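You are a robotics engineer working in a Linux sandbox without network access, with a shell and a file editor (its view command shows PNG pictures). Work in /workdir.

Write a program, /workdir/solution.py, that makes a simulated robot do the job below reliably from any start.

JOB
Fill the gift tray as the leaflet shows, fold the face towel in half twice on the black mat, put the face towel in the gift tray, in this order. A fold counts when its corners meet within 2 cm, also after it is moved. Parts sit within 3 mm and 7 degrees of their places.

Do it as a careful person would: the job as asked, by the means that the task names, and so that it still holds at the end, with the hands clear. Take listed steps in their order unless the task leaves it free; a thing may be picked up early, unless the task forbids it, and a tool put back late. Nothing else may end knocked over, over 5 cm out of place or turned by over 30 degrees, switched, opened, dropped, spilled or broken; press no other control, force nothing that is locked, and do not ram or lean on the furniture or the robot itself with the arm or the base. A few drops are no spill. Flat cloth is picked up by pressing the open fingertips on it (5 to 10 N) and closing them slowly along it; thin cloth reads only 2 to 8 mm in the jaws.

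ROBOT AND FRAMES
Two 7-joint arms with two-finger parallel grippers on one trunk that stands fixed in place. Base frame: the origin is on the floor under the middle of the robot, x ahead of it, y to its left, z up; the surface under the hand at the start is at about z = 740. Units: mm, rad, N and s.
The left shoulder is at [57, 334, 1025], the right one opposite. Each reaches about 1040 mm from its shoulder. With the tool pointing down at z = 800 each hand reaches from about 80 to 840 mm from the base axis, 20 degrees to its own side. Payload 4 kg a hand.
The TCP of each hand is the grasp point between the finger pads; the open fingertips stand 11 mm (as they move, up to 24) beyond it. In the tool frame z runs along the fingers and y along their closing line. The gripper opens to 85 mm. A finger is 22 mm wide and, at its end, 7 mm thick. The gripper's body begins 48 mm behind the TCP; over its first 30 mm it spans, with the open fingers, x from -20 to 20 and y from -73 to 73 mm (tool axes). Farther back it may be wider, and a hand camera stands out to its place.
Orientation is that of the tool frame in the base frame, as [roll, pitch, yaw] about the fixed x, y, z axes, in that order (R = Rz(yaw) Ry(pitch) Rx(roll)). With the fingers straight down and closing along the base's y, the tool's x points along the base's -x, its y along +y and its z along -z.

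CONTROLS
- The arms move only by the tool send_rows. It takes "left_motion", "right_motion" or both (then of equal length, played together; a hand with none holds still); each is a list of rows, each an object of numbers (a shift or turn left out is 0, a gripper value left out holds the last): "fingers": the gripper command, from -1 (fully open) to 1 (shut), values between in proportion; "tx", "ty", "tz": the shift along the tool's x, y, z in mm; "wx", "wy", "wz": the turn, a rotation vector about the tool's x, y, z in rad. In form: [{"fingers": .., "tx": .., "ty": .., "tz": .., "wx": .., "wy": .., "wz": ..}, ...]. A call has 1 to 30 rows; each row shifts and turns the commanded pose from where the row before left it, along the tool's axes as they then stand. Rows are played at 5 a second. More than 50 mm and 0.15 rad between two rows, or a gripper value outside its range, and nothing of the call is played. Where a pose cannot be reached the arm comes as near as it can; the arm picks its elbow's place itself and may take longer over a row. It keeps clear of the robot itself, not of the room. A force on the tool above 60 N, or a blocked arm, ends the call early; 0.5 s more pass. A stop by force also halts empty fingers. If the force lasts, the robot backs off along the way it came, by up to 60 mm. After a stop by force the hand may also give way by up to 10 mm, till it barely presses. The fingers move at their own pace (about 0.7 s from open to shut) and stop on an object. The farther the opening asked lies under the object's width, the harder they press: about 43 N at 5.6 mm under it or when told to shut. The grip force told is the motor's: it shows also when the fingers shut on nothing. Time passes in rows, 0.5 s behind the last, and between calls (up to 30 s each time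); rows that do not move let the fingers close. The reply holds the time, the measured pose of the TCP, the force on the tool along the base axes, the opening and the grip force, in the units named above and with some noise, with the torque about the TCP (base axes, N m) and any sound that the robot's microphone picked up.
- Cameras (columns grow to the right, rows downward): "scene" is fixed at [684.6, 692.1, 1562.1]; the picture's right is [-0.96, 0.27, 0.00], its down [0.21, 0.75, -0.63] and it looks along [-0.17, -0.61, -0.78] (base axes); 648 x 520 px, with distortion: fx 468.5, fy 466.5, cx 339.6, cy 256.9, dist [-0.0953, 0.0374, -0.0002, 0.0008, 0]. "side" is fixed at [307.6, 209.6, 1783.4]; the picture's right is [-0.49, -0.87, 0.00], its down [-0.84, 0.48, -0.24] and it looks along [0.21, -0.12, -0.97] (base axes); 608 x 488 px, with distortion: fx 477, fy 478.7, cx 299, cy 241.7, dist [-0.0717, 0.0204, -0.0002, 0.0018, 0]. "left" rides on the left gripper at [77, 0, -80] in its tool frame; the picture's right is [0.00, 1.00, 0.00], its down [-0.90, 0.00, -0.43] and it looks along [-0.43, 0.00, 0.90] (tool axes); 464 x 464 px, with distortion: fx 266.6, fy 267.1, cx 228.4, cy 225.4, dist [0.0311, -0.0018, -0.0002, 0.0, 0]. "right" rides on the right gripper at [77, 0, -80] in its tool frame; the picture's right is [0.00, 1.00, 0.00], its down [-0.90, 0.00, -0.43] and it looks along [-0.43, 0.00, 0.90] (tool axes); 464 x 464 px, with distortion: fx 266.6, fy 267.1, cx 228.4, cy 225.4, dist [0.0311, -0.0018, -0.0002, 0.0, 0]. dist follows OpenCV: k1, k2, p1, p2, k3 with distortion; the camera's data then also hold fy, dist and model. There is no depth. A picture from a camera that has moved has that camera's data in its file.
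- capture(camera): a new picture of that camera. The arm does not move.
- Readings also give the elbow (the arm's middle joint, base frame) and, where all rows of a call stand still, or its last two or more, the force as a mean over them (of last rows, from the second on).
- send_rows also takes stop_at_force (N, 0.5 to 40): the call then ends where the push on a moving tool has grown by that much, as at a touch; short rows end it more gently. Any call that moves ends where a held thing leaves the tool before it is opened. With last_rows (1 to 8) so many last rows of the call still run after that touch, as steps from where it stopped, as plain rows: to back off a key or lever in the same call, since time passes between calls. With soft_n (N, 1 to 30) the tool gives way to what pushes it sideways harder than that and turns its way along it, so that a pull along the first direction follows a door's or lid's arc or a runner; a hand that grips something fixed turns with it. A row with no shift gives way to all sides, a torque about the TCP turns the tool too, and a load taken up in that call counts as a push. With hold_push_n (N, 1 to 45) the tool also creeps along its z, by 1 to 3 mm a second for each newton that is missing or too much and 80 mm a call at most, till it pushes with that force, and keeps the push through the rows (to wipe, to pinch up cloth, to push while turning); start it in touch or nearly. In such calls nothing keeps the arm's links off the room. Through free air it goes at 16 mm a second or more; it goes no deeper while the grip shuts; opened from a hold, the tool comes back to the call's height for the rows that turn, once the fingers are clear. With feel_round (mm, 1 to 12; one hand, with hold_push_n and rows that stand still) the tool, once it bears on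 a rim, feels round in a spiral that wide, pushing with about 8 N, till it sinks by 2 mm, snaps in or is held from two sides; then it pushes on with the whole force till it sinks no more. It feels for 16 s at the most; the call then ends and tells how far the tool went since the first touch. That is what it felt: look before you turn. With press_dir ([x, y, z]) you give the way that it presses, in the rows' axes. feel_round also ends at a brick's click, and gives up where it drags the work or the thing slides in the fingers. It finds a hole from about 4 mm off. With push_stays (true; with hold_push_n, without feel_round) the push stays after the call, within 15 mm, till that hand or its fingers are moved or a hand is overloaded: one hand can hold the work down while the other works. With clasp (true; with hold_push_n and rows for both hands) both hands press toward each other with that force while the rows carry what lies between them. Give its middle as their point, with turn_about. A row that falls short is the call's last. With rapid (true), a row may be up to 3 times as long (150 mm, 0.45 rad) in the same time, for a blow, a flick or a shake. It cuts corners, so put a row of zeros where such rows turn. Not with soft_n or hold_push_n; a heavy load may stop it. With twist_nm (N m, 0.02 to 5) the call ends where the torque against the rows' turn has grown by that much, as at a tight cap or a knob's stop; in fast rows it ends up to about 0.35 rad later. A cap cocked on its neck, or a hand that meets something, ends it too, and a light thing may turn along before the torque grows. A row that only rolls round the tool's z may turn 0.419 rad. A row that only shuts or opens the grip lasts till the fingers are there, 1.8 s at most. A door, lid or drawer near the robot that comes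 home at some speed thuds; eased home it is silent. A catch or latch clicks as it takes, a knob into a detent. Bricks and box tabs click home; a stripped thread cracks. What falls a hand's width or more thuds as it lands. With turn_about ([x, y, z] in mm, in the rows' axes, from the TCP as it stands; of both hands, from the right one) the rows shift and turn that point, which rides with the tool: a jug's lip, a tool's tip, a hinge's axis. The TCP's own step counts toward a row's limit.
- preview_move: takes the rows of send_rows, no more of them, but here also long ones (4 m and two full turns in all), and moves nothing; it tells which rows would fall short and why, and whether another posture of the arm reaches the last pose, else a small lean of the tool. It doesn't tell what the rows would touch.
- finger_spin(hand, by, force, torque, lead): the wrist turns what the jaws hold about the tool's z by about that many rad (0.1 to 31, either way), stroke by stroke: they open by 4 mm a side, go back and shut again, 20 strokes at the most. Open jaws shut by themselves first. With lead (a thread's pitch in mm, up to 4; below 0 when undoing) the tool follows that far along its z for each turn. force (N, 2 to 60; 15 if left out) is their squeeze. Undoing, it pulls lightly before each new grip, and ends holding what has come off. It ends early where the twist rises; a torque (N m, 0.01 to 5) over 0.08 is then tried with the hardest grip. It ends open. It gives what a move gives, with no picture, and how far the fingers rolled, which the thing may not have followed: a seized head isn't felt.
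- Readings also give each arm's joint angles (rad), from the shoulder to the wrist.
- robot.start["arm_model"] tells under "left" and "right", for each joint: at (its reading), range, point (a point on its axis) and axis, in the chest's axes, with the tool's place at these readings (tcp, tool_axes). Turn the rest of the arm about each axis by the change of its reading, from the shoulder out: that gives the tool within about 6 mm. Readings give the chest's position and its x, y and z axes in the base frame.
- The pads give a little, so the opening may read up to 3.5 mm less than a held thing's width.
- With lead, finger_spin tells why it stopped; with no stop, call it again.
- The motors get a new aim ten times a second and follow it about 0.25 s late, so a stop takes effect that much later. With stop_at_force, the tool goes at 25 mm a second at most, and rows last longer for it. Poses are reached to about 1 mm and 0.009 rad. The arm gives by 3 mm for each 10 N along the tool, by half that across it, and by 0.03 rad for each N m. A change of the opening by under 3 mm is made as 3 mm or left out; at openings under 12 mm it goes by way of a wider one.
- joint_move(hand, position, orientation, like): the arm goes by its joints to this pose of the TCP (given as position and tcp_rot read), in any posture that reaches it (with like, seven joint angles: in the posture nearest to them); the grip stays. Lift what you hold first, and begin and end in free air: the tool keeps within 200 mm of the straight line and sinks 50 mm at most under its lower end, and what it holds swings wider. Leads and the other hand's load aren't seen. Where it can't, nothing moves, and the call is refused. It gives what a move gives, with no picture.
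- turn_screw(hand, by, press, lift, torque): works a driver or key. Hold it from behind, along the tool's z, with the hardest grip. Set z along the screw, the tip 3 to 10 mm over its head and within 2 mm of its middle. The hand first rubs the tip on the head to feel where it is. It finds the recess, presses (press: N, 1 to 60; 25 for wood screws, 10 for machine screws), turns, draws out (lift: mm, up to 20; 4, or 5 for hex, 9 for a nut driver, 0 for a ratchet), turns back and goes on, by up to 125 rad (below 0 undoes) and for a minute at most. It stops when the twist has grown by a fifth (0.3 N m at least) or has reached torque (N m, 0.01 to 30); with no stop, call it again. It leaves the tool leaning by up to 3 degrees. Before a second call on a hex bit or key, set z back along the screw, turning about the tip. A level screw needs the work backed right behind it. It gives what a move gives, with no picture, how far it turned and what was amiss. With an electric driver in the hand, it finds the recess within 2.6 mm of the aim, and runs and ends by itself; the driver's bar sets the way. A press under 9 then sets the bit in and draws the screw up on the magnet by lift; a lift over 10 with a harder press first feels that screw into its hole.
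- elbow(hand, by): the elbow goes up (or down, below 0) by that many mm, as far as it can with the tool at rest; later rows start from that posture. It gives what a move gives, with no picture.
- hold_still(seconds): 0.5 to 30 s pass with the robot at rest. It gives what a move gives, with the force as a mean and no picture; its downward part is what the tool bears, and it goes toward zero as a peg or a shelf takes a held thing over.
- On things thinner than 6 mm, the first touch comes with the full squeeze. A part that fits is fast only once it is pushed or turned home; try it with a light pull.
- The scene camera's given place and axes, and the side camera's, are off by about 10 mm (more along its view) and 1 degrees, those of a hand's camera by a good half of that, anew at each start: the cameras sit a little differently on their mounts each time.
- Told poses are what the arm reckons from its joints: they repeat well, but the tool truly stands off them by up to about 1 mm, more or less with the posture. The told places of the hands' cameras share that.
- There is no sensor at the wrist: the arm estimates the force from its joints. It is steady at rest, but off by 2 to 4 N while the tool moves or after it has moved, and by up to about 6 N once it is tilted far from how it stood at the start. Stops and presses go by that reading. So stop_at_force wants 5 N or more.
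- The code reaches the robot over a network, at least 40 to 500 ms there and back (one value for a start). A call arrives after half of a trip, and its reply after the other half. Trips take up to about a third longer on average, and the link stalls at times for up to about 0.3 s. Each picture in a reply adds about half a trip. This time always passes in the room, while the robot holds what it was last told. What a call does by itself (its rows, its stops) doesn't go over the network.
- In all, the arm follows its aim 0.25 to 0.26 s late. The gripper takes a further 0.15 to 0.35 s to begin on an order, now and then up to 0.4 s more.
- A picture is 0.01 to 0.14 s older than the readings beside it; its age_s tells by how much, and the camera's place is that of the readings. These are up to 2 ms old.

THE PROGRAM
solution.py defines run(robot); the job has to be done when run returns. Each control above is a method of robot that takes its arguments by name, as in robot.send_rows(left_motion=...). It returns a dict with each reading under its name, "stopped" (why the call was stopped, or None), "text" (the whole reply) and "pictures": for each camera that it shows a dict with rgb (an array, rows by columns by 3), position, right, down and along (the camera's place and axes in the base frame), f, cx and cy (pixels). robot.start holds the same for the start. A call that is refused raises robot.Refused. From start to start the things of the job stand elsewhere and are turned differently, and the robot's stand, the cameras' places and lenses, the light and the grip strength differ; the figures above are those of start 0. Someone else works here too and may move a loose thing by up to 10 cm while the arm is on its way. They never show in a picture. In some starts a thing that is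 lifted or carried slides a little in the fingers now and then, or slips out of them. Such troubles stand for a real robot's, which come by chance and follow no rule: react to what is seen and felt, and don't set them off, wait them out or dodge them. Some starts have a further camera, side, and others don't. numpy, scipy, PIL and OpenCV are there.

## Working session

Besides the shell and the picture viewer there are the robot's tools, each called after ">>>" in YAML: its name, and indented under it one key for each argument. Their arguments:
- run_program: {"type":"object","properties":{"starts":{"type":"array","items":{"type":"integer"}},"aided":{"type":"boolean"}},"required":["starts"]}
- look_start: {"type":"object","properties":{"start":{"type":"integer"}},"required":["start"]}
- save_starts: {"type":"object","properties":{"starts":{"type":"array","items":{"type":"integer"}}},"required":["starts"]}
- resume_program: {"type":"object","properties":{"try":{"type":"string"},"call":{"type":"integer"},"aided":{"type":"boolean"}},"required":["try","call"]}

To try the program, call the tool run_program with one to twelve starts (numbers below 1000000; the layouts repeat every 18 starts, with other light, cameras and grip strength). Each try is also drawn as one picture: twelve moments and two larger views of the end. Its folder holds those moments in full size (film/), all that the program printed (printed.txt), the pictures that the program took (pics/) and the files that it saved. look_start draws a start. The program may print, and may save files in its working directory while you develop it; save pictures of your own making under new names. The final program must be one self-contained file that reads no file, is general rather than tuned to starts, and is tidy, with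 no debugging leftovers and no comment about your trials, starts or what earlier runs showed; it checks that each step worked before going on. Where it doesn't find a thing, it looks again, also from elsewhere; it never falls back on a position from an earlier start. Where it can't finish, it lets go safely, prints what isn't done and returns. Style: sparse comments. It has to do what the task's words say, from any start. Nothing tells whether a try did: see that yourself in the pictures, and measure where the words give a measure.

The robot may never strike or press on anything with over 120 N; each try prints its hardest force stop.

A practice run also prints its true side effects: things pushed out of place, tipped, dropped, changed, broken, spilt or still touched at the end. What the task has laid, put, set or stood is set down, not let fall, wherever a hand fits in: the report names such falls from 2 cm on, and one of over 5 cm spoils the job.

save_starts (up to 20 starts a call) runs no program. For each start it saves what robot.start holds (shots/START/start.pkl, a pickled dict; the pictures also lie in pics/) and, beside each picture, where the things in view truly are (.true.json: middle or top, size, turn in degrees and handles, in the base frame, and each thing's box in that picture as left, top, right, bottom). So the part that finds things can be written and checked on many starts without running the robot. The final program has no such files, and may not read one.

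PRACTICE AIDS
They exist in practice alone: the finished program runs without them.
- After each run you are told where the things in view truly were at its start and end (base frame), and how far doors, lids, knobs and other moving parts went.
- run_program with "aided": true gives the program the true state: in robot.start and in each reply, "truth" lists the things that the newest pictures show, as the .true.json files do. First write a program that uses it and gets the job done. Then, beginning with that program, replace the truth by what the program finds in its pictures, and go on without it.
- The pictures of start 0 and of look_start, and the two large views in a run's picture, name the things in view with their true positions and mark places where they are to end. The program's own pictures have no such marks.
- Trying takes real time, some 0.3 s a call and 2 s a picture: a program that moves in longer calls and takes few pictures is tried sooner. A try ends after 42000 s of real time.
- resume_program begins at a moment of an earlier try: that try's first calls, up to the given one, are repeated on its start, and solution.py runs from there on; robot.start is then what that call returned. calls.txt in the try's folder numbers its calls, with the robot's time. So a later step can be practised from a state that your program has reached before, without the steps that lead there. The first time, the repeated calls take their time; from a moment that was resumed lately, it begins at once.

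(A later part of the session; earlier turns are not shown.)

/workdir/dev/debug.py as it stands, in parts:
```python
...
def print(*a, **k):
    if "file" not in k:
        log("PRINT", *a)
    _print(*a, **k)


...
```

```bash
cd /workdir && ls runs/ && cat runs/015_start2/log.txt && cat dev/t_tw.py dev/lab.py && ls runs/015_start2 runs/015_start2/pics | head -80
```

```text
002_start4
003_start4
004_start4
004_start9
005_start1
005_start4
005_start8
005_start9
006_start0
006_start11
006_start13
006_start16
006_start2
006_start7
007_start0
007_start11
007_start2
007_start7
008_start1
008_start12
008_start3
008_start4
008_start8
008_start9
009_start3
009_start4
009_start8
009_start9
010_start0
010_start2
010_start3
010_start8
011_start2
012_start2
013_start2
014_start2
015_start2
 592.4 overview 52817.92 [[337, -45], [544, -51], [554, 356], [347, 361]] [<346,69 @10 f1.3>, <340,210 @-11 f1.4>, <554,356 @-118 f6.2>] TRUE [[540,-78,760],[348,71,745],[549,356,761],[342,211,745]] open 0.59 top 762.0 sides [243,349,253,351]
 592.4    side <340,210 @-11 f1.4> <540,-77 @90 f0.0> 0.51 0.96
 592.4    side <554,356 @-118 f6.2> <346,69 @10 f1.3> 4.25 0.24
 596.7 corner left <340,210 @-11 f1.4> <341,211 @-11 f0.8> nearest D off [-1. -0.] z 745.0
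 604.2    pinch left [363.7 201.2 766.9] [ 0. -0.] 4.3 23.8
 610.6 edge 311.5 [-0.4  0.4  0.2] [ 1.   0.4 -1.7] TRUE [[525,-111,1033],[553,-84,813],[512,256,800],[524,241,1026]] open 0.14 top 1039.0 sides [223,343,227,352]
 627.7 overview 88954.88 [[275, -114], [537, -110], [532, 250], [270, 246]] [<523,-111 @130 f1.5>, <525,250 @-130 f2.1>, <270,239 @-43 f2.3>, <276,-117 @59 f7.5>] TRUE [[279,-110,753],[516,-103,757],[526,252,745],[271,237,743]] open 0.97 top 757.0 sides [237,355,255,347]
 627.7 flat [<276,-117 @59 f7.5>, <523,-111 @130 f1.5>, <525,250 @-130 f2.1>, <270,239 @-43 f2.3>]
 631.4 corner left <525,250 @-130 f2.1> <526,251 @-131 f1.8> nearest C off [ 0. -1.] z 745.0
 638.9    pinch left [513.5 230.2 767. ] [-0.   -0.01] 4.0 37.1
 641.9 corner right <523,-111 @130 f1.5> <520,-107 @129 f1.0> nearest B off [ 2. -4.] z 757.0
 651.2    pinch right [508.8 -85.6 768.5] [-0.  0.] 3.6 36.8
 655.7 folding TRUE [[281,-110,745],[302,-104,775],[298,241,753],[279,245,743]] open 0.46 top 775.0 sides [37,346,22,355]
 668.3 overview 50050.56 [[264, -129], [413, -118], [386, 253], [238, 242]] [<238,231 @-36 f1.9>, <264,-121 @46 f2.6>, <383,254 @-128 f2.7>, <396,-122 @135 f3.8>] TRUE [[275,-106,745],[265,-115,745],[238,232,743],[280,246,743]] open 0.54 top 761.0 sides [13,348,44,352]
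 689.0    pinch left [313.3 231.  768.8] [-0.  0.] 9.2 36.3
 691.9 half TRUE [[274,-92,745],[264,-101,745],[248,127,886],[294,134,862]] open 0.35 top 887.0 sides [13,269,52,255]
 696.2 folding TRUE [[274,-91,745],[264,-100,745],[265,-102,789],[308,-79,766]] open 0.25 top 803.0 sides [13,44,54,42]
 706.4 overview 28350.72 [[264, -143], [414, -132], [399, 71], [249, 60]] [<269,-143 @54 f1.3>, <393,62 @-132 f1.9>, <412,-130 @138 f5.7>, <254,46 @-29 f7.4>] TRUE [[274,-91,745],[263,-100,745],[270,-140,745],[306,-128,752]] open 0.3 top 774.0 sides [14,41,39,49]
# t_tw.py RUN [first [count [size]]]: pictures of the towel phase
exec(open('/workdir/dev/lab.py').read())
ims=[]
size=int(os.environ.get('SZ',300)); cols=int(os.environ.get('COLS',5))
for arg in sys.argv[1:]:
    run,_,sel=arg.partition(':')
    L=open(glob.glob(f'/workdir/runs/{run}')[0]+'/log.txt').read().split('\n')
    t0=min([float(l.split()[0]) for l in L if " overview " in l] or [0]) if any("calibrated" in l for l in L) else 0
    S=[s for s in shots(run) if s['t']>=t0-0.1]
    if sel: S=eval(f'[S[i] for i in [{sel}]]') if ':' not in sel else eval(f'S[{sel}]')
    for s in S:
        if s['side']=='scene':
            im=cv2.imread(s['file']); p=pic(s['file']); v=View(p,np.zeros(6)); c=s['truth']['black mat_top']['top']
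            uv=v.project(np.array([c[0],c[1]+50,830.])); im=cv2.resize(cv2.getRectSubPix(im,(300,300),tuple(map(float,uv))),(size,size),interpolation=cv2.INTER_AREA)
        else:
            v=view_of(s)
            try: o=Outline(v,s['hand'][:2])
            except Trouble: o=None
            im=draw_outline(v,o,s['truth'],size)
        ims.append(tag(im,f"{run[-2:]} {s['t']:.0f}{s['side'][0]}"))
sheet(ims,cols); print(len(ims))
import glob,json,os,pickle,sys,time
from itertools import combinations
for _f in sorted(glob.glob('/workdir/src/*.py')): exec(open(_f).read())
exec(open('/workdir/dev/debug.py').read()); _D['offline']=True; print=_print
np.set_printoptions(precision=2,suppress=True,linewidth=200)
def pic(f):
    p=json.load(open(f[:-4]+'.json')); p['rgb']=cv2.imread(f)[...,::-1].copy(); return p
def views(run,side,mount,sel=None,**k):
    fs=[f for f in sorted(glob.glob(f'{run}/pics/*_{side}.png')) if not os.path.basename(f).startswith('000')]
    return [View(pic(f),mount,**k) for f in (fs if sel is None else [fs[i] for i in sel])]
def bgr(v): return (np.clip(v.rgb[...,::-1],0,1)*255).astype(np.uint8)
def sheet(ims,cols,name='a'):
    h=max(i.shape[0] for i in ims); w=max(i.shape[1] for i in ims)
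    ims=[cv2.copyMakeBorder(i if i.ndim==3 else cv2.cvtColor(i,8),0,h-i.shape[0],0,w-i.shape[1],0) for i in ims]
    while len(ims)%cols: ims.append(np.zeros_like(ims[0]))
    cv2.imwrite(f'/workdir/view/{name}.png',np.vstack([np.hstack(ims[i:i+cols]) for i in range(0,len(ims),cols)]))
def true_tray(T):
    t=T['gift tray']; c=np.array(t['centre']); y=np.deg2rad(t['yaw'])+PI/2
    if heading(y)@(c[:2]-T['gift tray_top']['top'][:2])<0: y+=PI
    return pose(c[:2],c[2]+15,y)
def shots(run):
    S=[json.loads(l) for l in open(glob.glob(f'/workdir/runs/{run}')[0]+'/shots.jsonl')]
    d=glob.glob(f'/workdir/runs/{run}')[0]
    fs=[f for f in sorted(glob.glob(d+'/pics/*.png'),key=lambda f:int(os.path.basename(f).split('_')[0])) if not os.path.basename(f).startswith('000')]
    fs=fs[-len(S):]
    for s,f in zip(S,fs): s['file']=f; s['hand']=np.array(s['hand'])
    return S
def view_of(s,mount=None): return View(pic(s['file']),np.array(s['mount']) if mount is None else mount,s['width'])
def rot(im): return cv2.rotate(im,cv2.ROTATE_180)
def tag(im,t): cv2.putText(im,t,(3,14),0,0.5,(0,0,255),1,cv2.LINE_AA); return im
def draw_outline(v,o,truth=None,size=464):
    k=size/464; im=cv2.resize(rot(bgr(v)),(size,size),interpolation=cv2.INTER_AREA)
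    P=lambda xy,z=CLOTH_Z: np.round((463-v.project(flat(xy,z)))*k).astype(int)
    if o is not None:
      for p,s in zip(P(o.points[::2]),o.seen[::2]): cv2.circle(im,tuple(p),0,(0,160,0) if s else (255,0,255),-1)
      for c in o.corners():
        if c.flaw<9:
            p=P(c.place); cv2.line(im,tuple(p),tuple(P(c.place+c.inward*21)),(255,0,0),1); cv2.putText(im,f'{c.flaw:.1f}',tuple(p+[4,-4]),0,0.42,(255,255,0),1,cv2.LINE_AA)
    if truth and 'face towel' in truth:
        for i,c in enumerate(truth['face towel']['own_corners']):
            p=P(np.array(c[:2]),c[2]); cv2.circle(im,tuple(p),3,(0,0,255),1); cv2.putText(im,'ABCD'[i],tuple(p+[-12,12]),0,0.4,(0,0,255),1,cv2.LINE_AA)
    return im
runs/015_start2:
calls.txt
film
film.png
log.txt
moves.txt
pics
printed.txt
shots.jsonl
solution.py

runs/015_start2/pics:
315_left.json
315_left.png
317_left.json
317_left.png
319_left.json
319_left.png
327_scene.json
327_scene.png
333_left.json
333_left.png
335_left.json
335_left.png
340_right.json
340_right.png
346_scene.json
346_scene.png
351_left.json
351_left.png
353_left.json
353_left.png
361_scene.json
361_scene.png
363_scene.json
363_scene.png
367_left.json
367_left.png
369_left.json
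369_left.png
```

```bash
cd /workdir && ls shots | head -30; python - <<'E'
import json,glob
for i in range(18):
    fs=glob.glob(f'/workdir/shots/{i}/pics/*scene.true.json') or glob.glob(f'/workdir/shots/{i}/*scene.true.json')
    if not fs: continue
    d=json.load(open(fs[0]))
    th=d if isinstance(d,list) else d.get('things',d)
    for t in th:
        if t['name']=='face towel':
            print(i,t)
E
```

```text
0
1
10
11
12
13
14
15
16
17
2
3
4
5
6
7
8
9
0 {'name': 'face towel', 'centre': [643.0, 217.0, 760.0], 'corners': [[575.0, 163.0, 745.0], [678.0, 120.0, 761.0], [777.0, 289.0, 743.0], [529.0, 328.0, 745.0]], 'top_z': 814.0, 'own_corners': [[579.0, 207.0, 745.0], [629.0, 109.0, 747.0], [777.0, 289.0, 743.0], [529.0, 328.0, 745.0]], 'lies_open': 0.41, 'box': [246, 292, 377, 391]}
1 {'name': 'face towel', 'centre': [545.0, 12.0, 760.0], 'corners': [[426.0, 71.0, 747.0], [484.0, -50.0, 746.0], [614.0, -60.0, 759.0], [674.0, 88.0, 747.0]], 'top_z': 805.0, 'own_corners': [[479.0, -6.0, 745.0], [544.0, -93.0, 747.0], [674.0, 88.0, 747.0], [426.0, 71.0, 747.0]], 'lies_open': 0.36, 'box': [271, 212, 376, 279]}
2 {'name': 'face towel', 'centre': [419.0, 46.0, 761.0], 'corners': [[299.0, 73.0, 745.0], [438.0, -55.0, 762.0], [524.0, 96.0, 752.0], [524.0, 168.0, 746.0]], 'top_z': 808.0, 'own_corners': [[342.0, 9.0, 745.0], [441.0, -55.0, 748.0], [524.0, 168.0, 746.0], [299.0, 73.0, 745.0]], 'lies_open': 0.36, 'box': [201, 199, 338, 279]}
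3 {'name': 'face towel', 'centre': [542.0, 227.0, 764.0], 'corners': [[447.0, 265.0, 747.0], [559.0, 125.0, 747.0], [612.0, 162.0, 761.0], [629.0, 344.0, 746.0]], 'top_z': 816.0, 'own_corners': [[480.0, 208.0, 745.0], [559.0, 125.0, 747.0], [629.0, 344.0, 746.0], [463.0, 192.0, 790.0]], 'lies_open': 0.3, 'box': [226, 270, 348, 380]}
4 {'name': 'face towel', 'centre': [605.0, 156.0, 762.0], 'corners': [[510.0, 217.0, 756.0], [591.0, 57.0, 761.0], [653.0, 77.0, 761.0], [725.0, 237.0, 745.0]], 'top_z': 802.0, 'own_corners': [[529.0, 155.0, 745.0], [593.0, 57.0, 747.0], [725.0, 237.0, 745.0], [512.0, 150.0, 764.0]], 'lies_open': 0.3, 'box': [188, 262, 304, 332]}
5 {'name': 'face towel', 'centre': [546.0, 150.0, 760.0], 'corners': [[455.0, 215.0, 757.0], [538.0, 49.0, 761.0], [600.0, 73.0, 761.0], [664.0, 240.0, 745.0]], 'top_z': 806.0, 'own_corners': [[470.0, 143.0, 745.0], [538.0, 49.0, 746.0], [664.0, 240.0, 745.0], [439.0, 163.0, 769.0]], 'lies_open': 0.31, 'box': [340, 222, 425, 275]}
6 {'name': 'face towel', 'centre': [520.0, 81.0, 761.0], 'corners': [[408.0, 129.0, 762.0], [521.0, -24.0, 748.0], [632.0, 113.0, 758.0], [649.0, 167.0, 746.0]], 'top_z': 805.0, 'own_corners': [[448.0, 63.0, 745.0], [521.0, -24.0, 748.0], [649.0, 167.0, 746.0], [408.0, 129.0, 762.0]], 'lies_open': 0.35, 'box': [267, 250, 354, 307]}
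7 {'name': 'face towel', 'centre': [586.0, 7.0, 762.0], 'corners': [[492.0, 29.0, 745.0], [625.0, -83.0, 748.0], [670.0, -25.0, 770.0], [653.0, 141.0, 747.0]], 'top_z': 811.0, 'own_corners': [[522.0, -30.0, 745.0], [625.0, -83.0, 748.0], [653.0, 141.0, 747.0], [523.0, -19.0, 795.0]], 'lies_open': 0.3, 'box': [257, 261, 361, 334]}
8 {'name': 'face towel', 'centre': [440.0, 45.0, 761.0], 'corners': [[332.0, 65.0, 757.0], [475.0, -53.0, 748.0], [526.0, 4.0, 763.0], [513.0, 172.0, 746.0]], 'top_z': 800.0, 'own_corners': [[374.0, 8.0, 745.0], [475.0, -53.0, 748.0], [513.0, 172.0, 746.0], [347.0, 8.0, 768.0]], 'lies_open': 0.31, 'box': [270, 267, 339, 307]}
9 {'name': 'face towel', 'centre': [431.0, 105.0, 762.0], 'corners': [[331.0, 142.0, 751.0], [440.0, 3.0, 748.0], [502.0, 46.0, 764.0], [531.0, 211.0, 746.0]], 'top_z': 813.0, 'own_corners': [[367.0, 90.0, 745.0], [440.0, 3.0, 748.0], [531.0, 211.0, 746.0], [350.0, 79.0, 782.0]], 'lies_open': 0.3, 'box': [301, 229, 358, 268]}
10 {'name': 'face towel', 'centre': [519.0, 146.0, 762.0], 'corners': [[445.0, 104.0, 745.0], [577.0, 65.0, 759.0], [629.0, 239.0, 746.0], [433.0, 265.0, 745.0]], 'top_z': 804.0, 'own_corners': [[440.0, 136.0, 745.0], [519.0, 42.0, 749.0], [629.0, 239.0, 746.0], [433.0, 265.0, 745.0]], 'lies_open': 0.35, 'box': [248, 237, 329, 299]}
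11 {'name': 'face towel', 'centre': [578.0, 121.0, 761.0], 'corners': [[547.0, 27.0, 762.0], [623.0, 39.0, 766.0], [707.0, 187.0, 746.0], [496.0, 193.0, 756.0]], 'top_z': 798.0, 'own_corners': [[500.0, 136.0, 745.0], [549.0, 25.0, 748.0], [707.0, 187.0, 746.0], [473.0, 151.0, 771.0]], 'lies_open': 0.3, 'box': [289, 202, 396, 265]}
12 {'name': 'face towel', 'centre': [414.0, 48.0, 762.0], 'corners': [[343.0, -2.0, 745.0], [456.0, -36.0, 758.0], [558.0, 99.0, 751.0], [327.0, 128.0, 751.0]], 'top_z': 803.0, 'own_corners': [[325.0, 41.0, 745.0], [392.0, -51.0, 747.0], [558.0, 99.0, 751.0], [331.0, 55.0, 781.0]], 'lies_open': 0.32, 'box': [307, 219, 414, 305]}
13 {'name': 'face towel', 'centre': [570.0, 196.0, 762.0], 'corners': [[464.0, 242.0, 755.0], [570.0, 93.0, 749.0], [634.0, 128.0, 770.0], [685.0, 296.0, 746.0]], 'top_z': 809.0, 'own_corners': [[504.0, 183.0, 745.0], [570.0, 93.0, 749.0], [685.0, 296.0, 746.0], [464.0, 242.0, 755.0]], 'lies_open': 0.33, 'box': [319, 299, 467, 388]}
14 {'name': 'face towel', 'centre': [431.0, 173.0, 763.0], 'corners': [[321.0, 182.0, 755.0], [455.0, 72.0, 761.0], [522.0, 208.0, 751.0], [508.0, 297.0, 746.0]], 'top_z': 820.0, 'own_corners': [[375.0, 150.0, 745.0], [455.0, 73.0, 747.0], [508.0, 297.0, 746.0], [366.0, 129.0, 769.0]], 'lies_open': 0.3, 'box': [276, 313, 381, 424]}
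15 {'name': 'face towel', 'centre': [409.0, 46.0, 760.0], 'corners': [[285.0, 39.0, 758.0], [381.0, -36.0, 745.0], [494.0, 0.0, 764.0], [486.0, 183.0, 746.0]], 'top_z': 800.0, 'own_corners': [[344.0, -9.0, 745.0], [453.0, -49.0, 748.0], [486.0, 183.0, 746.0], [285.0, 39.0, 758.0]], 'lies_open': 0.35, 'box': [298, 260, 447, 351]}
16 {'name': 'face towel', 'centre': [516.0, 129.0, 762.0], 'corners': [[411.0, 156.0, 756.0], [545.0, 30.0, 748.0], [599.0, 85.0, 765.0], [590.0, 262.0, 744.0]], 'top_z': 800.0, 'own_corners': [[455.0, 99.0, 745.0], [545.0, 30.0, 748.0], [590.0, 262.0, 744.0], [420.0, 95.0, 784.0]], 'lies_open': 0.31, 'box': [228, 293, 397, 406]}
17 {'name': 'face towel', 'centre': [476.0, 131.0, 760.0], 'corners': [[371.0, 181.0, 754.0], [469.0, 23.0, 760.0], [583.0, 141.0, 756.0], [600.0, 224.0, 746.0]], 'top_z': 805.0, 'own_corners': [[386.0, 110.0, 745.0], [469.0, 24.0, 746.0], [600.0, 224.0, 746.0], [364.0, 168.0, 760.0]], 'lies_open': 0.35, 'box': [219, 267, 344, 370]}
```

```bash
cd /workdir && SZ=400 COLS=4 python dev/t_tw.py 015_start2
```

```text
13
```

View /workdir/view/a.png

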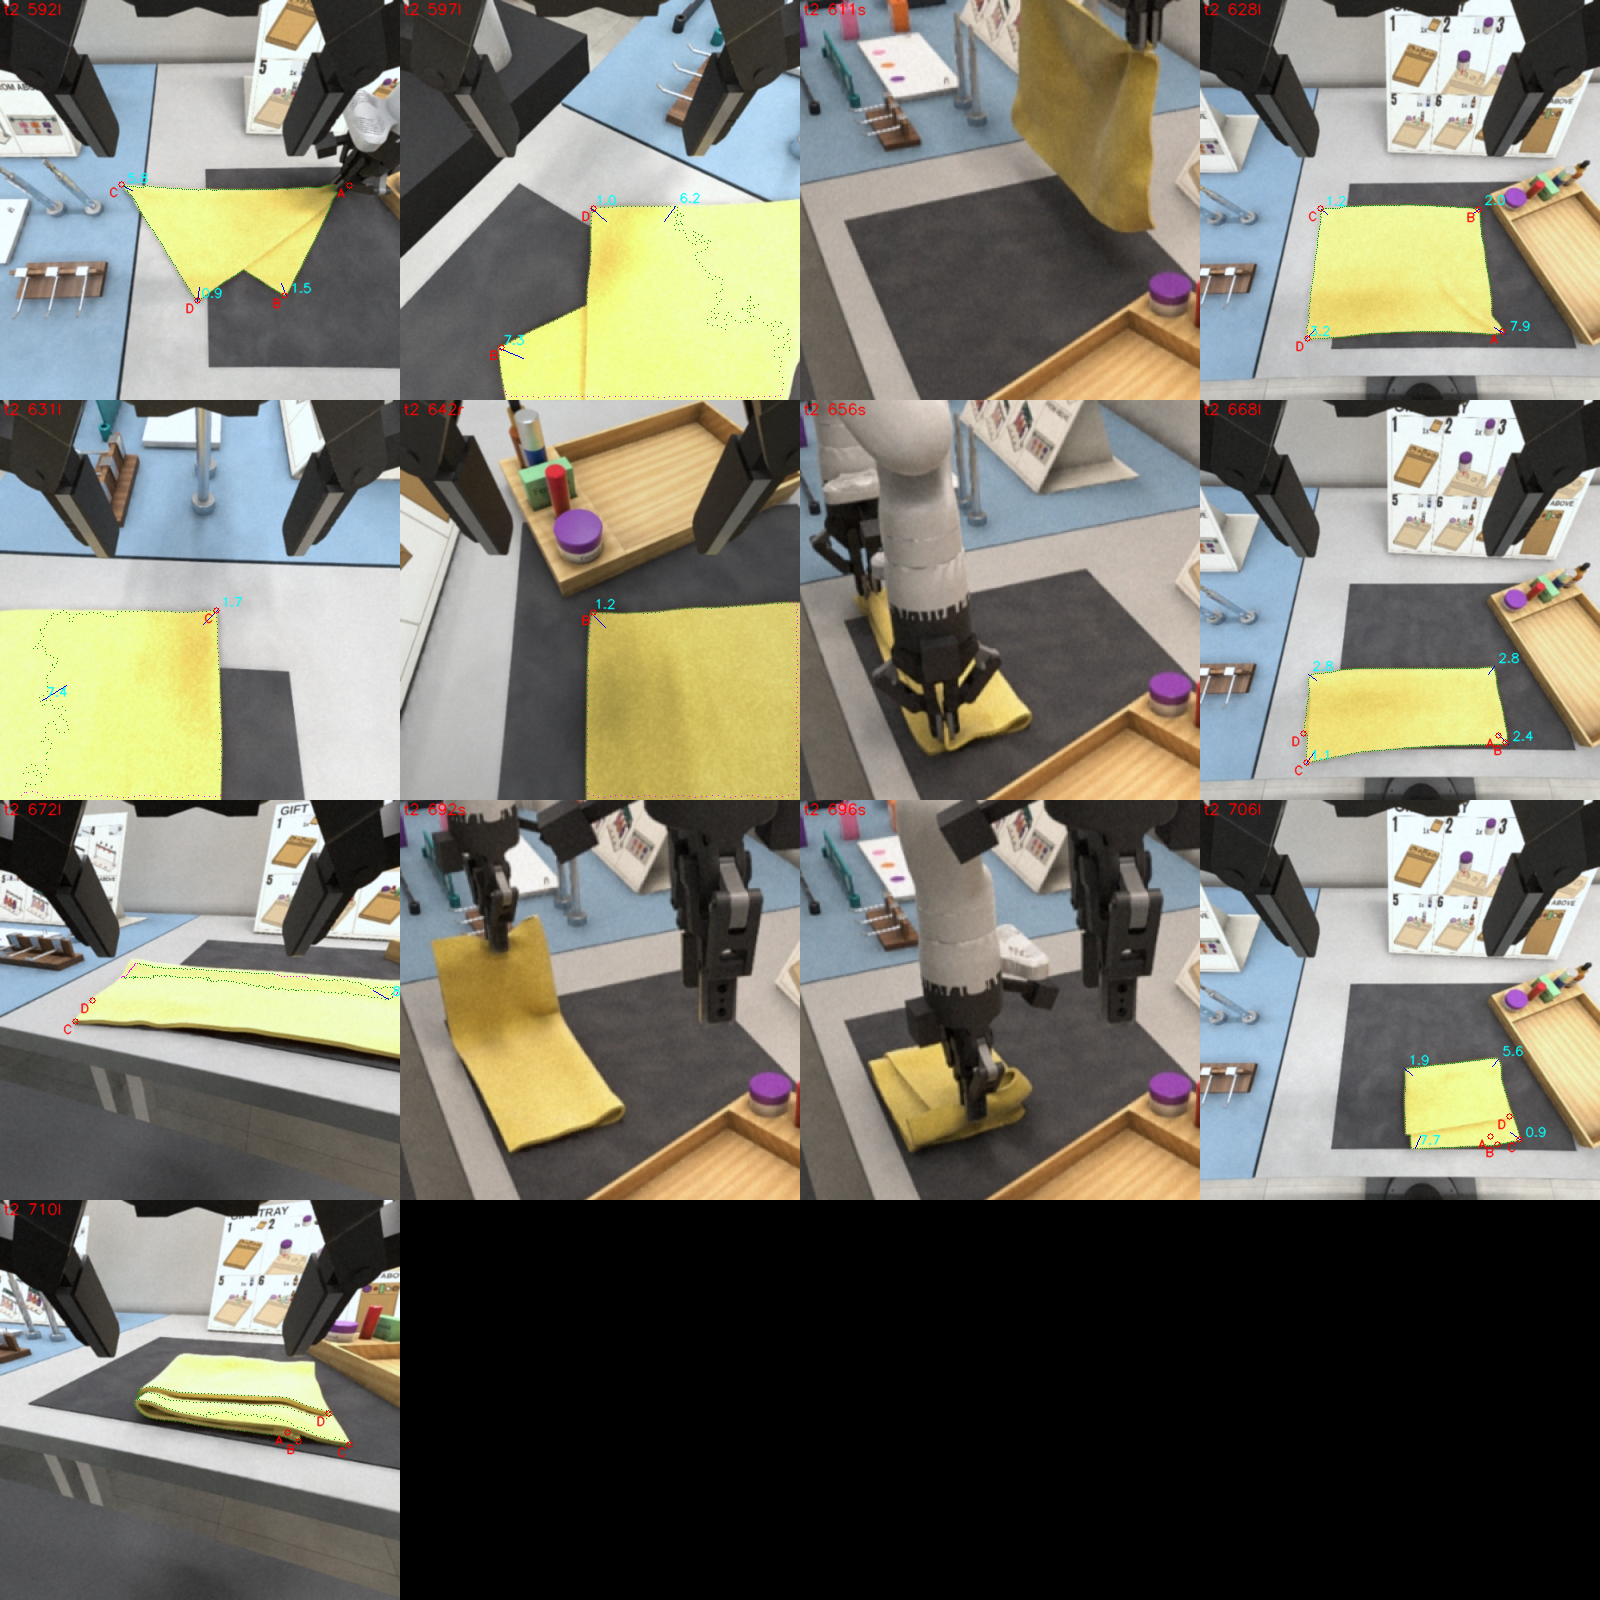

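```bash
cd /workdir && for r in 011_start2 012_start2 013_start2 014_start2; do echo == $r; cut -c1-230 runs/$r/log.txt; done; for r in 010_start2 010_start3 010_start8; do echo == $r; awk '/overview/{f=1} f' runs/$r/log.txt | cut -c1-230; done; cat dev/x_pinch.py; sed -n 1,200p runs/015_start2/calls.txt | tail -3; grep -n "" runs/015_start2/calls.txt | sed -n 325,372p | cut -c1-120
```

```text
== 011_start2
 597.9 TEST 21 36 7 3 <347,70 @11 f0.9>
 602.3      touch [367.8  74.5 768.9] w 37.0 0.9 [-0.2 -1.1  1.6]
 606.3      shut [369.   76.5 769.4] w 0.0 29.9 [0.  0.6 8. ]
 606.3 t: 606.3
left_position: [539.2, 336.8, 776.3]
left_tcp_rot: [3.14, 0.003, -1.572]
left_ft_force: [-0.6, 0.6, 0.9]
left_mean force: [-0.7, 0.73, 0.84]
left_torque: [-0.31, 0.05, 0.03]
left_grip_width: 3.6
left_grip_force: 36.5
left_joint angles: [0.145, 0.754, 0.246, 1.737, -0.264, 0.686, 1.815]
left_elbow: [347.0, 294.1, 1331.0]
right_position: [369.0, 76.5, 769.4]
right_tcp_rot: [-3.138, -0.004, 0.204]
right_ft_force: [0.0, 0.6, 8.0]
right_mean force: [0.61, 0.58, 7.16]
right_torque: [-0.09, 0.12, -0.02]
right_grip_width: 0.0
right_grip_force: 29.9
right_joint angles: [1.246, 0.857, 0.545, 1.637, -0.574, 0.808, -0.246]
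right_elbow: [168.1, -28.1, 1297.9]
right joints allow a turn about the tool's z of: [3.142, -4.538]
chest position: [-0.1, 0.1, 1024.8]
chest axes: [[1.0, 0.0, 0.0001], [0.0, 1.0, 0.0], [-0.0001, 0.0, 1.0]]
 607.2      shut2 [369.   76.5 769.4] w 0.0 29.1 [0.  0.5 8. ]
 608.1 STOP stopped in row 2 (right hand): the held thing left the tool; the commanded pose is now the measured one
 608.1 it slipped out of the fingers
 613.3 TEST 28 36 7 3 <345,77 @6 f1.9>
 617.7      touch [373.   80.4 768.5] w 36.3 0.4 [ 0.1 -1.6  1.1]
 624.7      shut [374.1  81.9 769.2] w 4.3 9.6 [ 1.3 -1.4  6.2]
 625.6      shut2 [374.1  81.9 769.2] w 4.3 10.6 [ 1.3 -1.4  6.3]
 626.6      lift [371.8  78.9 775.8] w 4.0 9.8 [ 2.   0.2 -1.5]
 631.4 TEST 28 36 7 1 <340,78 @6 f2.3>
 635.2      touch [368.1  81.9 768.8] w 36.0 0.5 [-0.6 -0.3  0.7]
 640.9      shut [369.1  82.4 769. ] w 4.3 10.3 [0.1 0.1 6.9]
 641.7      shut2 [369.1  82.4 769. ] w 4.3 9.8 [0.2 0.  6.9]
 642.8      lift [367.2  81.  776.2] w 4.3 9.3 [ 0.7  0.4 -1.6]
 647.5 TEST 28 36 7 10 <339,80 @6 f3.0>
 651.5      touch [367.1  83.9 768.8] w 36.0 0.2 [-1.3 -1.2  1.1]
 656.1      shut [367.8  84.4 768.9] w 3.6 36.0 [-0.1 -0.5  7. ]
 657.0      shut2 [367.8  84.4 768.9] w 3.6 36.7 [-0.1 -0.5  7.1]
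 658.0      lift [366.   81.6 775.7] w 3.6 36.6 [ 1.6  1.2 -2.4]
 662.8 TEST 28 36 0 3 <335,82 @5 f2.9>
 666.6      touch [363.   84.9 768.5] w 36.3 0.1 [ 0.4 -0.7  1.9]
 669.6      shut [363.4  85.8 769.5] w 3.6 36.9 [1.4 0.4 1.6]
 670.4      shut2 [363.3  85.6 769.5] w 3.6 37.3 [1.4 0.5 1.6]
 671.5      lift [362.7  84.1 778.9] w 3.6 36.8 [ 1.1  0.  -1.7]
 676.2 TEST 28 44 7 3 <334,85 @4 f2.8>
 680.2      touch [362.1  87.5 767.5] w 44.9 0.2 [ 0.  -0.1  0.1]
 683.0      shut [363.8  90.2 769.1] w 4.0 36.9 [0.3 0.7 6.5]
 683.9      shut2 [363.8  90.2 769.1] w 4.0 36.8 [0.3 0.7 6.9]
 684.9      lift [360.8  85.4 774.6] w 4.0 36.4 [ 1.6  2.  -1.7]
 689.7 TEST 28 28 7 3 <330,87 @3 f2.9>
 694.0      touch [357.9  89.7 769.6] w 28.1 0.1 [-0.7 -1.8  0.9]
 696.7      shut [358.8  90.5 769.4] w 3.3 36.7 [ 0.9 -0.9  6.3]
 697.5      shut2 [358.8  90.4 769.3] w 3.3 36.5 [ 1.3 -0.1  7.5]
 698.6      lift [357.2  88.2 775.5] w 2.6 36.5 [ 0.6 -0.1 -3.2]
 703.3 TEST 28 36 10 3 <327,89 @3 f4.4>
 707.7      touch [355.8  91.  768.5] w 36.3 0.5 [-0.3 -0.5  0.9]
 715.1      shut [356.9  92.2 768.9] w 5.0 10.5 [-0.6 -1.6 10.2]
 716.0      shut2 [356.9  92.2 768.9] w 5.0 10.8 [-0.7 -1.6 10.3]
 717.0      lift [353.6  89.1 773.5] w 4.3 8.4 [ 0.7  0.4 -3.1]
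== 012_start2
 597.9 corner right <347,70 @11 f0.0> <347,70 @11 f1.1> nearest B off [-1. -1.] z 745.0
 608.1    pinch right [374.8  76.  769. ] [-0.  0.] 2.6 36.4
 614.7 edge 311.1 [-0.7 -0.7  1.5] [-0.8  0.8 -1.9] TRUE [[565,-117,837],[520,-81,1001],[513,259,1037],[494,33,941]] open 0.22 top 1037.0 sides [174,342,246,196]
 633.0 overview 45173.76 [[342.0, -213.0], [520.0, -118.0], [309.0, 275.0], [132.0, 180.0]] TRUE [[516,-116,752],[271,-80,745],[290,266,753],[324,37,745]] open 0.5 top 764.0 sides [248,347,232,246]
 633.0 flat [None, <522,-120 @144 f6.9>, <290,266 @-81 f8.3>, None]
== 013_start2
 591.1 overview 53030.4 [[337, -46], [544, -51], [554, 356], [347, 361]] [<340,210 @-11 f1.3>, <346,68 @11 f1.6>, <553,356 @-116 f5.7>] TRUE [[540,-78,760],[348,71,745],[549,356,761],[342,211,745]] open 0.59 top 762.0 sides [243,3
 591.1    side <340,210 @-11 f1.3> <540,-85 @90 f0.0> 6.08 0.99
 591.1    side <553,356 @-116 f5.7> <346,68 @11 f1.6> 4.06 0.26
 596.6 corner left <340,210 @-11 f1.3> <341,210 @-11 f1.5> nearest D off [-1. -1.] z 745.0
 607.1    pinch left [368.8 204.  768.5] [ 0. -0.] 0.0 29.6
== 014_start2
 609.0 TEST (45, 18, 22, 50, 7) <341,210 @-11 f1.4> z 766.3 time 6.5 w 7.3 32.3 lifted 7.3 D [-14.   -7.8 -22.7]
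 627.5 TEST (45, 18, 28, 44, 7) <336,207 @-10 f3.4> z 767.5 time 5.6 w 4.0 37.1 lifted 4.0 D [-17.4  -3.  -37.1]
 648.1 TEST (-45, 18, -22, 50, 7) <337,205 @-10 f1.4> z 764.7 time 8.2 w 6.3 16.5 lifted 6.3 D [-10.7  11.  -27. ]
 666.3 TEST (90, 0, 22, 50, 7) <330,193 @-3 f2.8> z 766.3 time 4.7 w 4.3 37.0 lifted 4.3 D [ -1.1   4.5 -25. ]
 685.3 TEST (0, 35, 0, 50, 7) <316,189 @0 f2.6> z 766.9 time 6.0 w 3.6 36.9 lifted 3.6 D [-34.7  -4.5 -13. ]
 700.2 TEST (45, 18, 14, 36, 7) <307,182 @-1 f3.7> z 768.6 time 3.5 w 4.3 27.2 lifted 4.3 D [-12.9 -11.2 -24.3]
 724.7 TEST (45, 18, 32, 56, 7) <308,179 @3 f1.2> z 765.9 time 11.4 w 7.9 16.5 lifted 7.9 D [-17.9  -2.2 -33.8]
 744.7 STOP stopped in row 2 (left hand): the held thing left the tool; the commanded pose is now the measured one
 744.7 TEST (0, 28, 0, 36, 10) <309,170 @2 f2.4> z 769.0 time 7.9 w 0.0 3.9 lifted 0.0 D [-37.1   1.6 -47. ]
 759.2 TEST (0, 28, 0, 44, 7) <300,172 @1 f1.0> z 767.5 time 3.8 w 3.6 37.2 lifted 3.6 D [-26.6   5.3 -15.4]
 772.5 TEST (-45, 18, -14, 36, 7) <299,168 @4 f0.9> z 768.8 time 2.7 w 5.3 24.5 lifted 5.0 D [-12.    9.9 -15.9]
== 010_start2
 532.5 overview 34085.12 [[349.0, -90.0], [580.0, -18.0], [519.0, 178.0], [288.0, 106.0]] TRUE [[342,9,745],[441,-55,748],[524,168,746],[299,73,745]] open 0.36 top 808.0 sides [118,238,244,77]
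 535.2 corner left <522,168 @-129 f1.0> <525,169 @-132 f1.4> nearest C off [1. 1.] z 746.0
 542.9    pinch left [511.6 152.6 768.7] [-0. -0.] 4.0 37.0
 555.5 tail [396.15 -29.55] <393,-32 @85 f1.2> TRUE [[393,-30,745],[445,163,745],[314,320,949],[297,256,743]] open 0.33 top 949.0 sides [200,289,216,302]
 559.3 corner right <393,-32 @85 f1.2> <392,-32 @84 f1.0> nearest A off [-1. -2.] z 745.0
 571.0    pinch right [394.3 -10.7 768.6] [ 0. -0.] 5.0 9.1
 578.0 diagonal 394.4 [0.2 0.1 0. ] [ 0.6  0.6 -2.1] TRUE [[391,-78,993],[398,69,790],[390,357,996],[370,212,788]] open 0.22 top 996.0 sides [251,354,254,356]
 591.0 flaps [([340.0, 211.0], np.float64(1.4), 247), ([347.0, 71.0], np.float64(1.5), 345)] TRUE [[546,-77,757],[348,71,745],[539,355,763],[342,211,745]] open 0.59 top 763.0 sides [247,343,245,353]
 596.6 corner right <347,71 @11 f1.5> <347,70 @11 f0.6> nearest B off [-1. -1.] z 745.0
 608.5    pinch right [367.   75.1 768.8] [0. 0.] 2.0 4.0
 609.5 STOP stopped in row 3 (right hand): the held thing left the tool; the commanded pose is now the measured one
 609.5 PRINT Not done: it slipped out of the fingers
== 010_start3
 383.6 overview 28092.16 [[506.0, 96.0], [701.0, 181.0], [628.0, 348.0], [433.0, 263.0]] TRUE [[480,208,745],[559,125,747],[629,344,746],[463,192,790]] open 0.3 top 816.0 sides [115,230,229,51]
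 386.9 corner left <630,345 @-118 f1.8> <629,344 @-119 f1.2> nearest C off [0. 0.] z 746.0
 395.5    pinch left [619.6 325.8 768.6] [-0. -0.] 3.5 39.1
 408.5 tail [458.45 145.79] <454,149 @80 f7.3> TRUE [[459,145,753],[489,334,745],[411,495,951],[388,416,743]] open 0.38 top 951.0 sides [192,273,224,280]
 412.6 corner right <454,149 @80 f7.3> <452,143 @77 f5.9> nearest A off [-7. -2.] z 753.0
 425.3    pinch right [457.2 163.3 764.9] [ 0. -0.] 8.0 26.5
 433.0 diagonal 394.1 [ 1.1 -2.   1.9] [-0.1  0.5  2. ] TRUE [[489,99,995],[485,229,816],[490,529,995],[482,381,792]] open 0.24 top 1012.0 sides [221,349,251,348]
 438.9 PRINT Not done: the left hand fell short of its aim
== 010_start8
 371.5 overview 29410.56 [[410.0, -101.0], [606.0, 15.0], [511.0, 175.0], [315.0, 60.0]] TRUE [[374,8,745],[475,-53,748],[513,172,746],[347,8,768]] open 0.31 top 800.0 sides [118,228,234,35]
 376.8 corner left <326,66 @-18 f1.6> <320,65 @-11 f2.1> nearest D off [-27.  57.] z 768.0
 383.8    pinch left [341.9  60.6 768.5] [ 0. -0.] 6.6 16.0
 395.7 tail [400.18  77.15] <403,76 @121 f0.9> TRUE [[357,248,748],[404,77,745],[403,208,753],[306,282,965]] open 0.3 top 965.0 sides [177,131,245,225]
 398.2 corner right <403,76 @121 f0.9> <405,74 @121 f1.4> nearest B off [ 1. -3.] z 745.0
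 409.6    pinch right [394.5  93.  768.9] [ 0. -0.] 2.8 3.5
 410.6 STOP stopped in row 3 (right hand): the held thing left the tool; the commanded pose is now the measured one
 410.6 PRINT Not done: it slipped out of the fingers

def run(robot):
    hands, table = restored(robot)
    towel = Towel(table)
    side = "left"
    near = np.array([341., 210])
    # turn of the ridge from the bisector, place along the ridge, place along the closing line, opening, force
    tests = [(45, 18, 22, 50, 7), (45, 18, 28, 44, 7), (-45, 18, -22, 50, 7), (90, 0, 22, 50, 7), (0, 35, 0, 50, 7), (45, 18, 14, 36, 7), (45, 18, 32, 56, 7), (0, 28, 0, 36, 10), (0, 28, 0, 44, 7), (-45, 18, -14, 36, 7)]
    for turn, v, u, opening, force in tests:
        hands.travel({side: pose(near + (28, -5), 880, 2.9)}, 880, {side: OPEN})
        c = towel.outline(side).corner_near(near, 40)
        near = c.place
        ridge = heading(angle_of(c.inward) + np.deg2rad(turn))
        xy = c.place + v * ridge - u * across(ridge)
        q = towel.pinch_pose(side, xy, ridge)
        hands.move({side: raised(q, 18)}, {side: opening})
        hands.move({side: raised(q, -12)}, step=4, stop_at_force=5)
        t, z = _D["t"], hands.pose(side)[2]
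        hands.grip({side: 0}, int(opening / 3.6), hold_push_n=force)
        here, w, f, t = hands.pose(side), hands.width(side), hands.read(side, "grip_force"), _D["t"] - t
        try:
            hands.move({side: raised(here, 25)})
        except Trouble as e:
            pass
        hands.look(side)
        log("TEST", (turn, v, u, opening, force), c, "z", z, "time", t, "w", w, float(f), "lifted", hands.width(side), "D", np.array(_D["truth"]["face towel"]["own_corners"][3]) - hands.pose(side)[:3])
        hands.move({side: raised(here, 2)})
        hands.grip({side: opening + 6}, 4)
198 438.6 s send_rows
199 441.6 s send_rows
200 443.3 s send_rows
```

```bash
cd /workdir && tail -62 runs/015_start2/calls.txt | tr '\n' ';'; echo; cut -c1-200 runs/015_start2/moves.txt | sed -n 20,62p; python - <<'E'
import cv2,numpy as np
ims=[]
for f,c in (('346_scene',None),('361_scene',None),('363_scene',None)):
    im=cv2.imread(f'/workdir/runs/015_start2/pics/{f}.png')
    hsv=cv2.cvtColor(im,cv2.COLOR_BGR2HSV); m=((hsv[...,0]>20)&(hsv[...,0]<32)&(hsv[...,1]>130)).astype(np.uint8)
    n,l,s,cc=cv2.connectedComponentsWithStats(m); i=1+s[1:,4].argmax()
    ims.append(cv2.resize(cv2.getRectSubPix(im,(150,150),tuple(map(float,cc[i]))),(520,520),interpolation=cv2.INTER_CUBIC))
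cv2.imwrite('/workdir/view/a.png',np.hstack(ims))
E
```

```text
261 571.0 s send_rows;262 572.3 s send_rows;263 574.9 s send_rows;264 578.0 s send_rows;265 578.1 s capture;266 583.5 s send_rows;267 585.6 s send_rows;268 587.6 s send_rows;269 591.1 s send_rows;270 591.2 s capture;271 592.4 s send_rows;272 592.5 s capture;273 596.7 s send_rows;274 596.9 s capture;275 598.7 s send_rows;276 601.1 s send_rows;277 604.2 s send_rows;278 605.5 s send_rows;279 608.7 s send_rows;280 610.6 s send_rows;281 610.7 s capture;282 615.7 s send_rows;283 618.9 s send_rows;284 621.0 s send_rows;285 624.2 s send_rows;286 627.7 s send_rows;287 627.8 s capture;288 631.4 s send_rows;289 631.6 s capture;290 633.4 s send_rows;291 635.6 s send_rows;292 638.9 s send_rows;293 641.9 s send_rows;294 642.1 s capture;295 643.9 s send_rows;296 646.2 s send_rows;297 651.2 s send_rows;298 655.7 s send_rows;299 655.8 s capture;300 659.3 s send_rows;301 661.4 s send_rows;302 664.8 s send_rows;303 668.3 s send_rows;304 668.4 s capture;305 671.6 s send_rows;306 671.8 s capture;307 673.8 s send_rows;308 679.1 s send_rows;309 680.5 s send_rows;310 683.5 s send_rows;311 689.0 s send_rows;312 691.9 s send_rows;313 692.0 s capture;314 696.2 s send_rows;315 696.3 s capture;316 698.5 s send_rows;317 700.5 s send_rows;318 706.4 s send_rows;319 706.5 s capture;320 709.7 s send_rows;321 709.8 s capture;322 711.8 s send_rows;
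17 631.4 left [512.8  232.   881.2    1.62   0.     0.  ] miss [0.37 2.16 1.2  0.01 0.   0.  ] w 85.1 0.0 F [-1.4, 0.8, 0.4] j7 1.447 {} 
19 633.4 left [512.8  231.   790.4    1.59   0.     0.  ] miss [-0.12 -0.09 -0.1  -0.    0.    0.  ] w 36.3 0.0 F [-1.2, 0.5, 0.2] j7 1.517 {} 
20 635.6 left [513.5  230.2  767.     1.59  -0.    -0.01] miss [ 0.58 -0.89 12.5   0.   -0.   -0.01] w 36.3 0.3 F [-0.3, 2.0, 2.5] j7 1.529 {'stop_at_force': 5} stopped in row 8 (left hand): the force
21 638.9 left [513.   230.4  767.7    1.59  -0.    -0.01] miss [-0.5   0.2   0.7  -0.01 -0.    0.  ] w 4.0 37.1 F [-2.3, 0.9, 6.9] j7 1.531 {'hold_push_n': 7} 
22 641.9 right [509.9  -89.8  879.7   -1.65  -0.    -0.  ] miss [-0.48  0.43 -0.3  -0.   -0.   -0.  ] w 84.8 0.2 F [-0.6, -1.0, -1.4] j7 1.59 {} 
24 643.9 right [509.   -86.   790.8   -1.69  -0.    -0.  ] miss [ 0.17 -0.32  0.3   0.01 -0.   -0.  ] w 35.6 0.1 F [1.1, -0.9, -2.2] j7 1.637 {} 
25 646.2 right [508.8 -85.6 768.5  -1.7  -0.    0. ] miss [-0.03  0.08 14.   -0.   -0.    0.  ] w 36.0 0.0 F [0.1, -1.0, 1.1] j7 1.646 {'stop_at_force': 5} stopped in row 8 (right hand): the force on 
26 651.2 right [509.4  -83.4  771.4   -1.7   -0.     0.01] miss [0.6  2.2  2.9  0.   0.   0.01] w 3.6 36.8 F [-3.7, -0.1, 8.8] j7 1.644 {'hold_push_n': 7} 
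27 655.7 left [296.9  220.5  778.7    1.59  -0.    -0.01] miss [ 0.69  0.11  0.2   0.   -0.   -0.01] w 4.0 36.3 F [-0.6, -0.1, 1.9] j7 1.384 {} 
27 655.7 right [303.3  -97.3  775.3   -1.7    0.01  -0.  ] miss [ 1.42 -0.89 -3.2  -0.    0.01 -0.  ] w 2.6 36.8 F [1.9, 0.0, 8.3] j7 1.688 {} 
28 659.3 left [296.6  220.6  778.     1.59  -0.    -0.01] miss [-0.3  0.1 -0.7 -0.  -0.  -0. ] w 45.2 0.1 F [-1.2, 0.7, 0.5] j7 1.384 {} 
28 659.3 right [303.3  -97.4  777.1   -1.7    0.01  -0.  ] miss [ 0.  -0.1  1.8  0.  -0.  -0. ] w 44.9 0.1 F [0.7, -1.7, -1.5] j7 1.676 {} 
29 661.4 left [296.3  219.9  898.4    1.59  -0.    -0.01] miss [-0.3 -0.7  0.4  0.   0.   0. ] w 45.2 0.1 F [-0.5, 0.8, 0.7] j7 1.189 {} 
29 661.4 right [300.8  -98.7  892.1   -1.7    0.01  -0.  ] miss [-2.5 -1.3 -5.   0.   0.   0. ] w 44.9 0.0 F [0.4, -0.7, -3.0] j7 1.347 {} 
30 664.8 right [ 356.2  -362.5  1060.5    -0.21    0.      0.  ] miss [ 1.54  1.07  0.5  -0.    0.    0.  ] w 44.9 0.1 F [-0.3, -1.0, -2.2] j7 2.429 {} 
31 668.3 left [ 384.9    67.5  1140.9     0.      0.     -0.01] miss [ 0.24  1.07  0.9   0.    0.   -0.01] w 85.1 0.0 F [-1.0, 1.3, 0.8] j7 2.487 {} 
33 671.6 left [196.5   82.9  850.3    0.3    0.57   0.18] miss [ 0.14  0.79  0.3  -0.   -0.    0.  ] w 85.1 0.1 F [-0.7, -0.7, 2.1] j7 0.778 {} 
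35 673.8 left [196.4  81.9 950.1   0.3   0.   -0. ] miss [ 0.04 -0.21  0.1  -0.    0.   -0.  ] w 85.1 0.1 F [0.0, 1.9, 1.0] j7 1.806 {} 
36 679.1 left [312.6  232.6  879.2    3.22   0.    -0.  ] miss [-0.51  0.96 -0.8   0.    0.   -0.  ] w 85.1 0.0 F [-0.9, 0.7, 1.4] j7 -0.134 {} 
37 680.5 left [312.9 231.2 804.7   3.2  -0.    0. ] miss [-0.21 -0.44  0.2  -0.01 -0.    0.  ] w 43.9 0.0 F [-0.4, 0.1, -0.1] j7 0.175 {} 
38 683.5 left [313.3  231.   768.8    3.21  -0.     0.  ] miss [ 0.19 -0.64 14.3  -0.   -0.    0.  ] w 44.6 0.5 F [-0.6, 0.9, 4.1] j7 0.337 {'stop_at_force': 5} stopped in row 11 (left hand): the forc
39 689.0 left [313.9  230.6  770.4    3.22  -0.    -0.01] miss [ 0.6  -0.4   1.6   0.01 -0.   -0.01] w 9.2 36.3 F [0.6, -1.0, 8.4] j7 0.34 {'hold_push_n': 7} 
40 691.9 left [321.3  118.2  888.7    3.22  -0.    -0.  ] miss [-0.41 -0.7  -2.68 -0.   -0.    0.  ] w 9.2 35.8 F [-0.2, 0.1, 0.4] j7 -0.374 {} 
41 696.2 left [336.6  -92.9  790.6    3.22   0.    -0.  ] miss [ 0.03  0.67  0.1   0.    0.   -0.  ] w 9.2 35.8 F [0.1, 0.2, 2.1] j7 -0.614 {} 
42 698.5 left [336.4  -92.6  790.2    3.22   0.    -0.  ] miss [-0.2  0.3 -0.4 -0.   0.   0. ] w 45.2 0.1 F [0.0, 0.7, 0.5] j7 -0.614 {} 
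43 700.5 left [336.5  -93.4  910.4    3.22   0.    -0.  ] miss [ 0.1 -0.8  0.2 -0.  -0.  -0. ] w 45.2 0.1 F [-1.1, -0.1, 0.6] j7 -0.712 {} 
44 706.4 left [ 385.3   65.7 1141.2    0.    -0.    -0. ] miss [ 0.64 -0.73  1.2   0.   -0.   -0.  ] w 85.1 0.0 F [-0.2, 2.9, -0.3] j7 2.487 {} 
46 709.7 left [195.4  -35.4  849.1    0.3    0.58   0.18] miss [-0.96  2.49 -0.9  -0.    0.    0.  ] w 85.1 0.1 F [-1.0, 0.2, 2.0] j7 0.684 {} 
48 711.8 left [197.  -38.2 949.8   0.3   0.    0. ] miss [ 0.64 -0.31 -0.2  -0.    0.    0.  ] w 85.1 0.1 F [-0.8, 0.7, 1.2] j7 1.536 {} 
```

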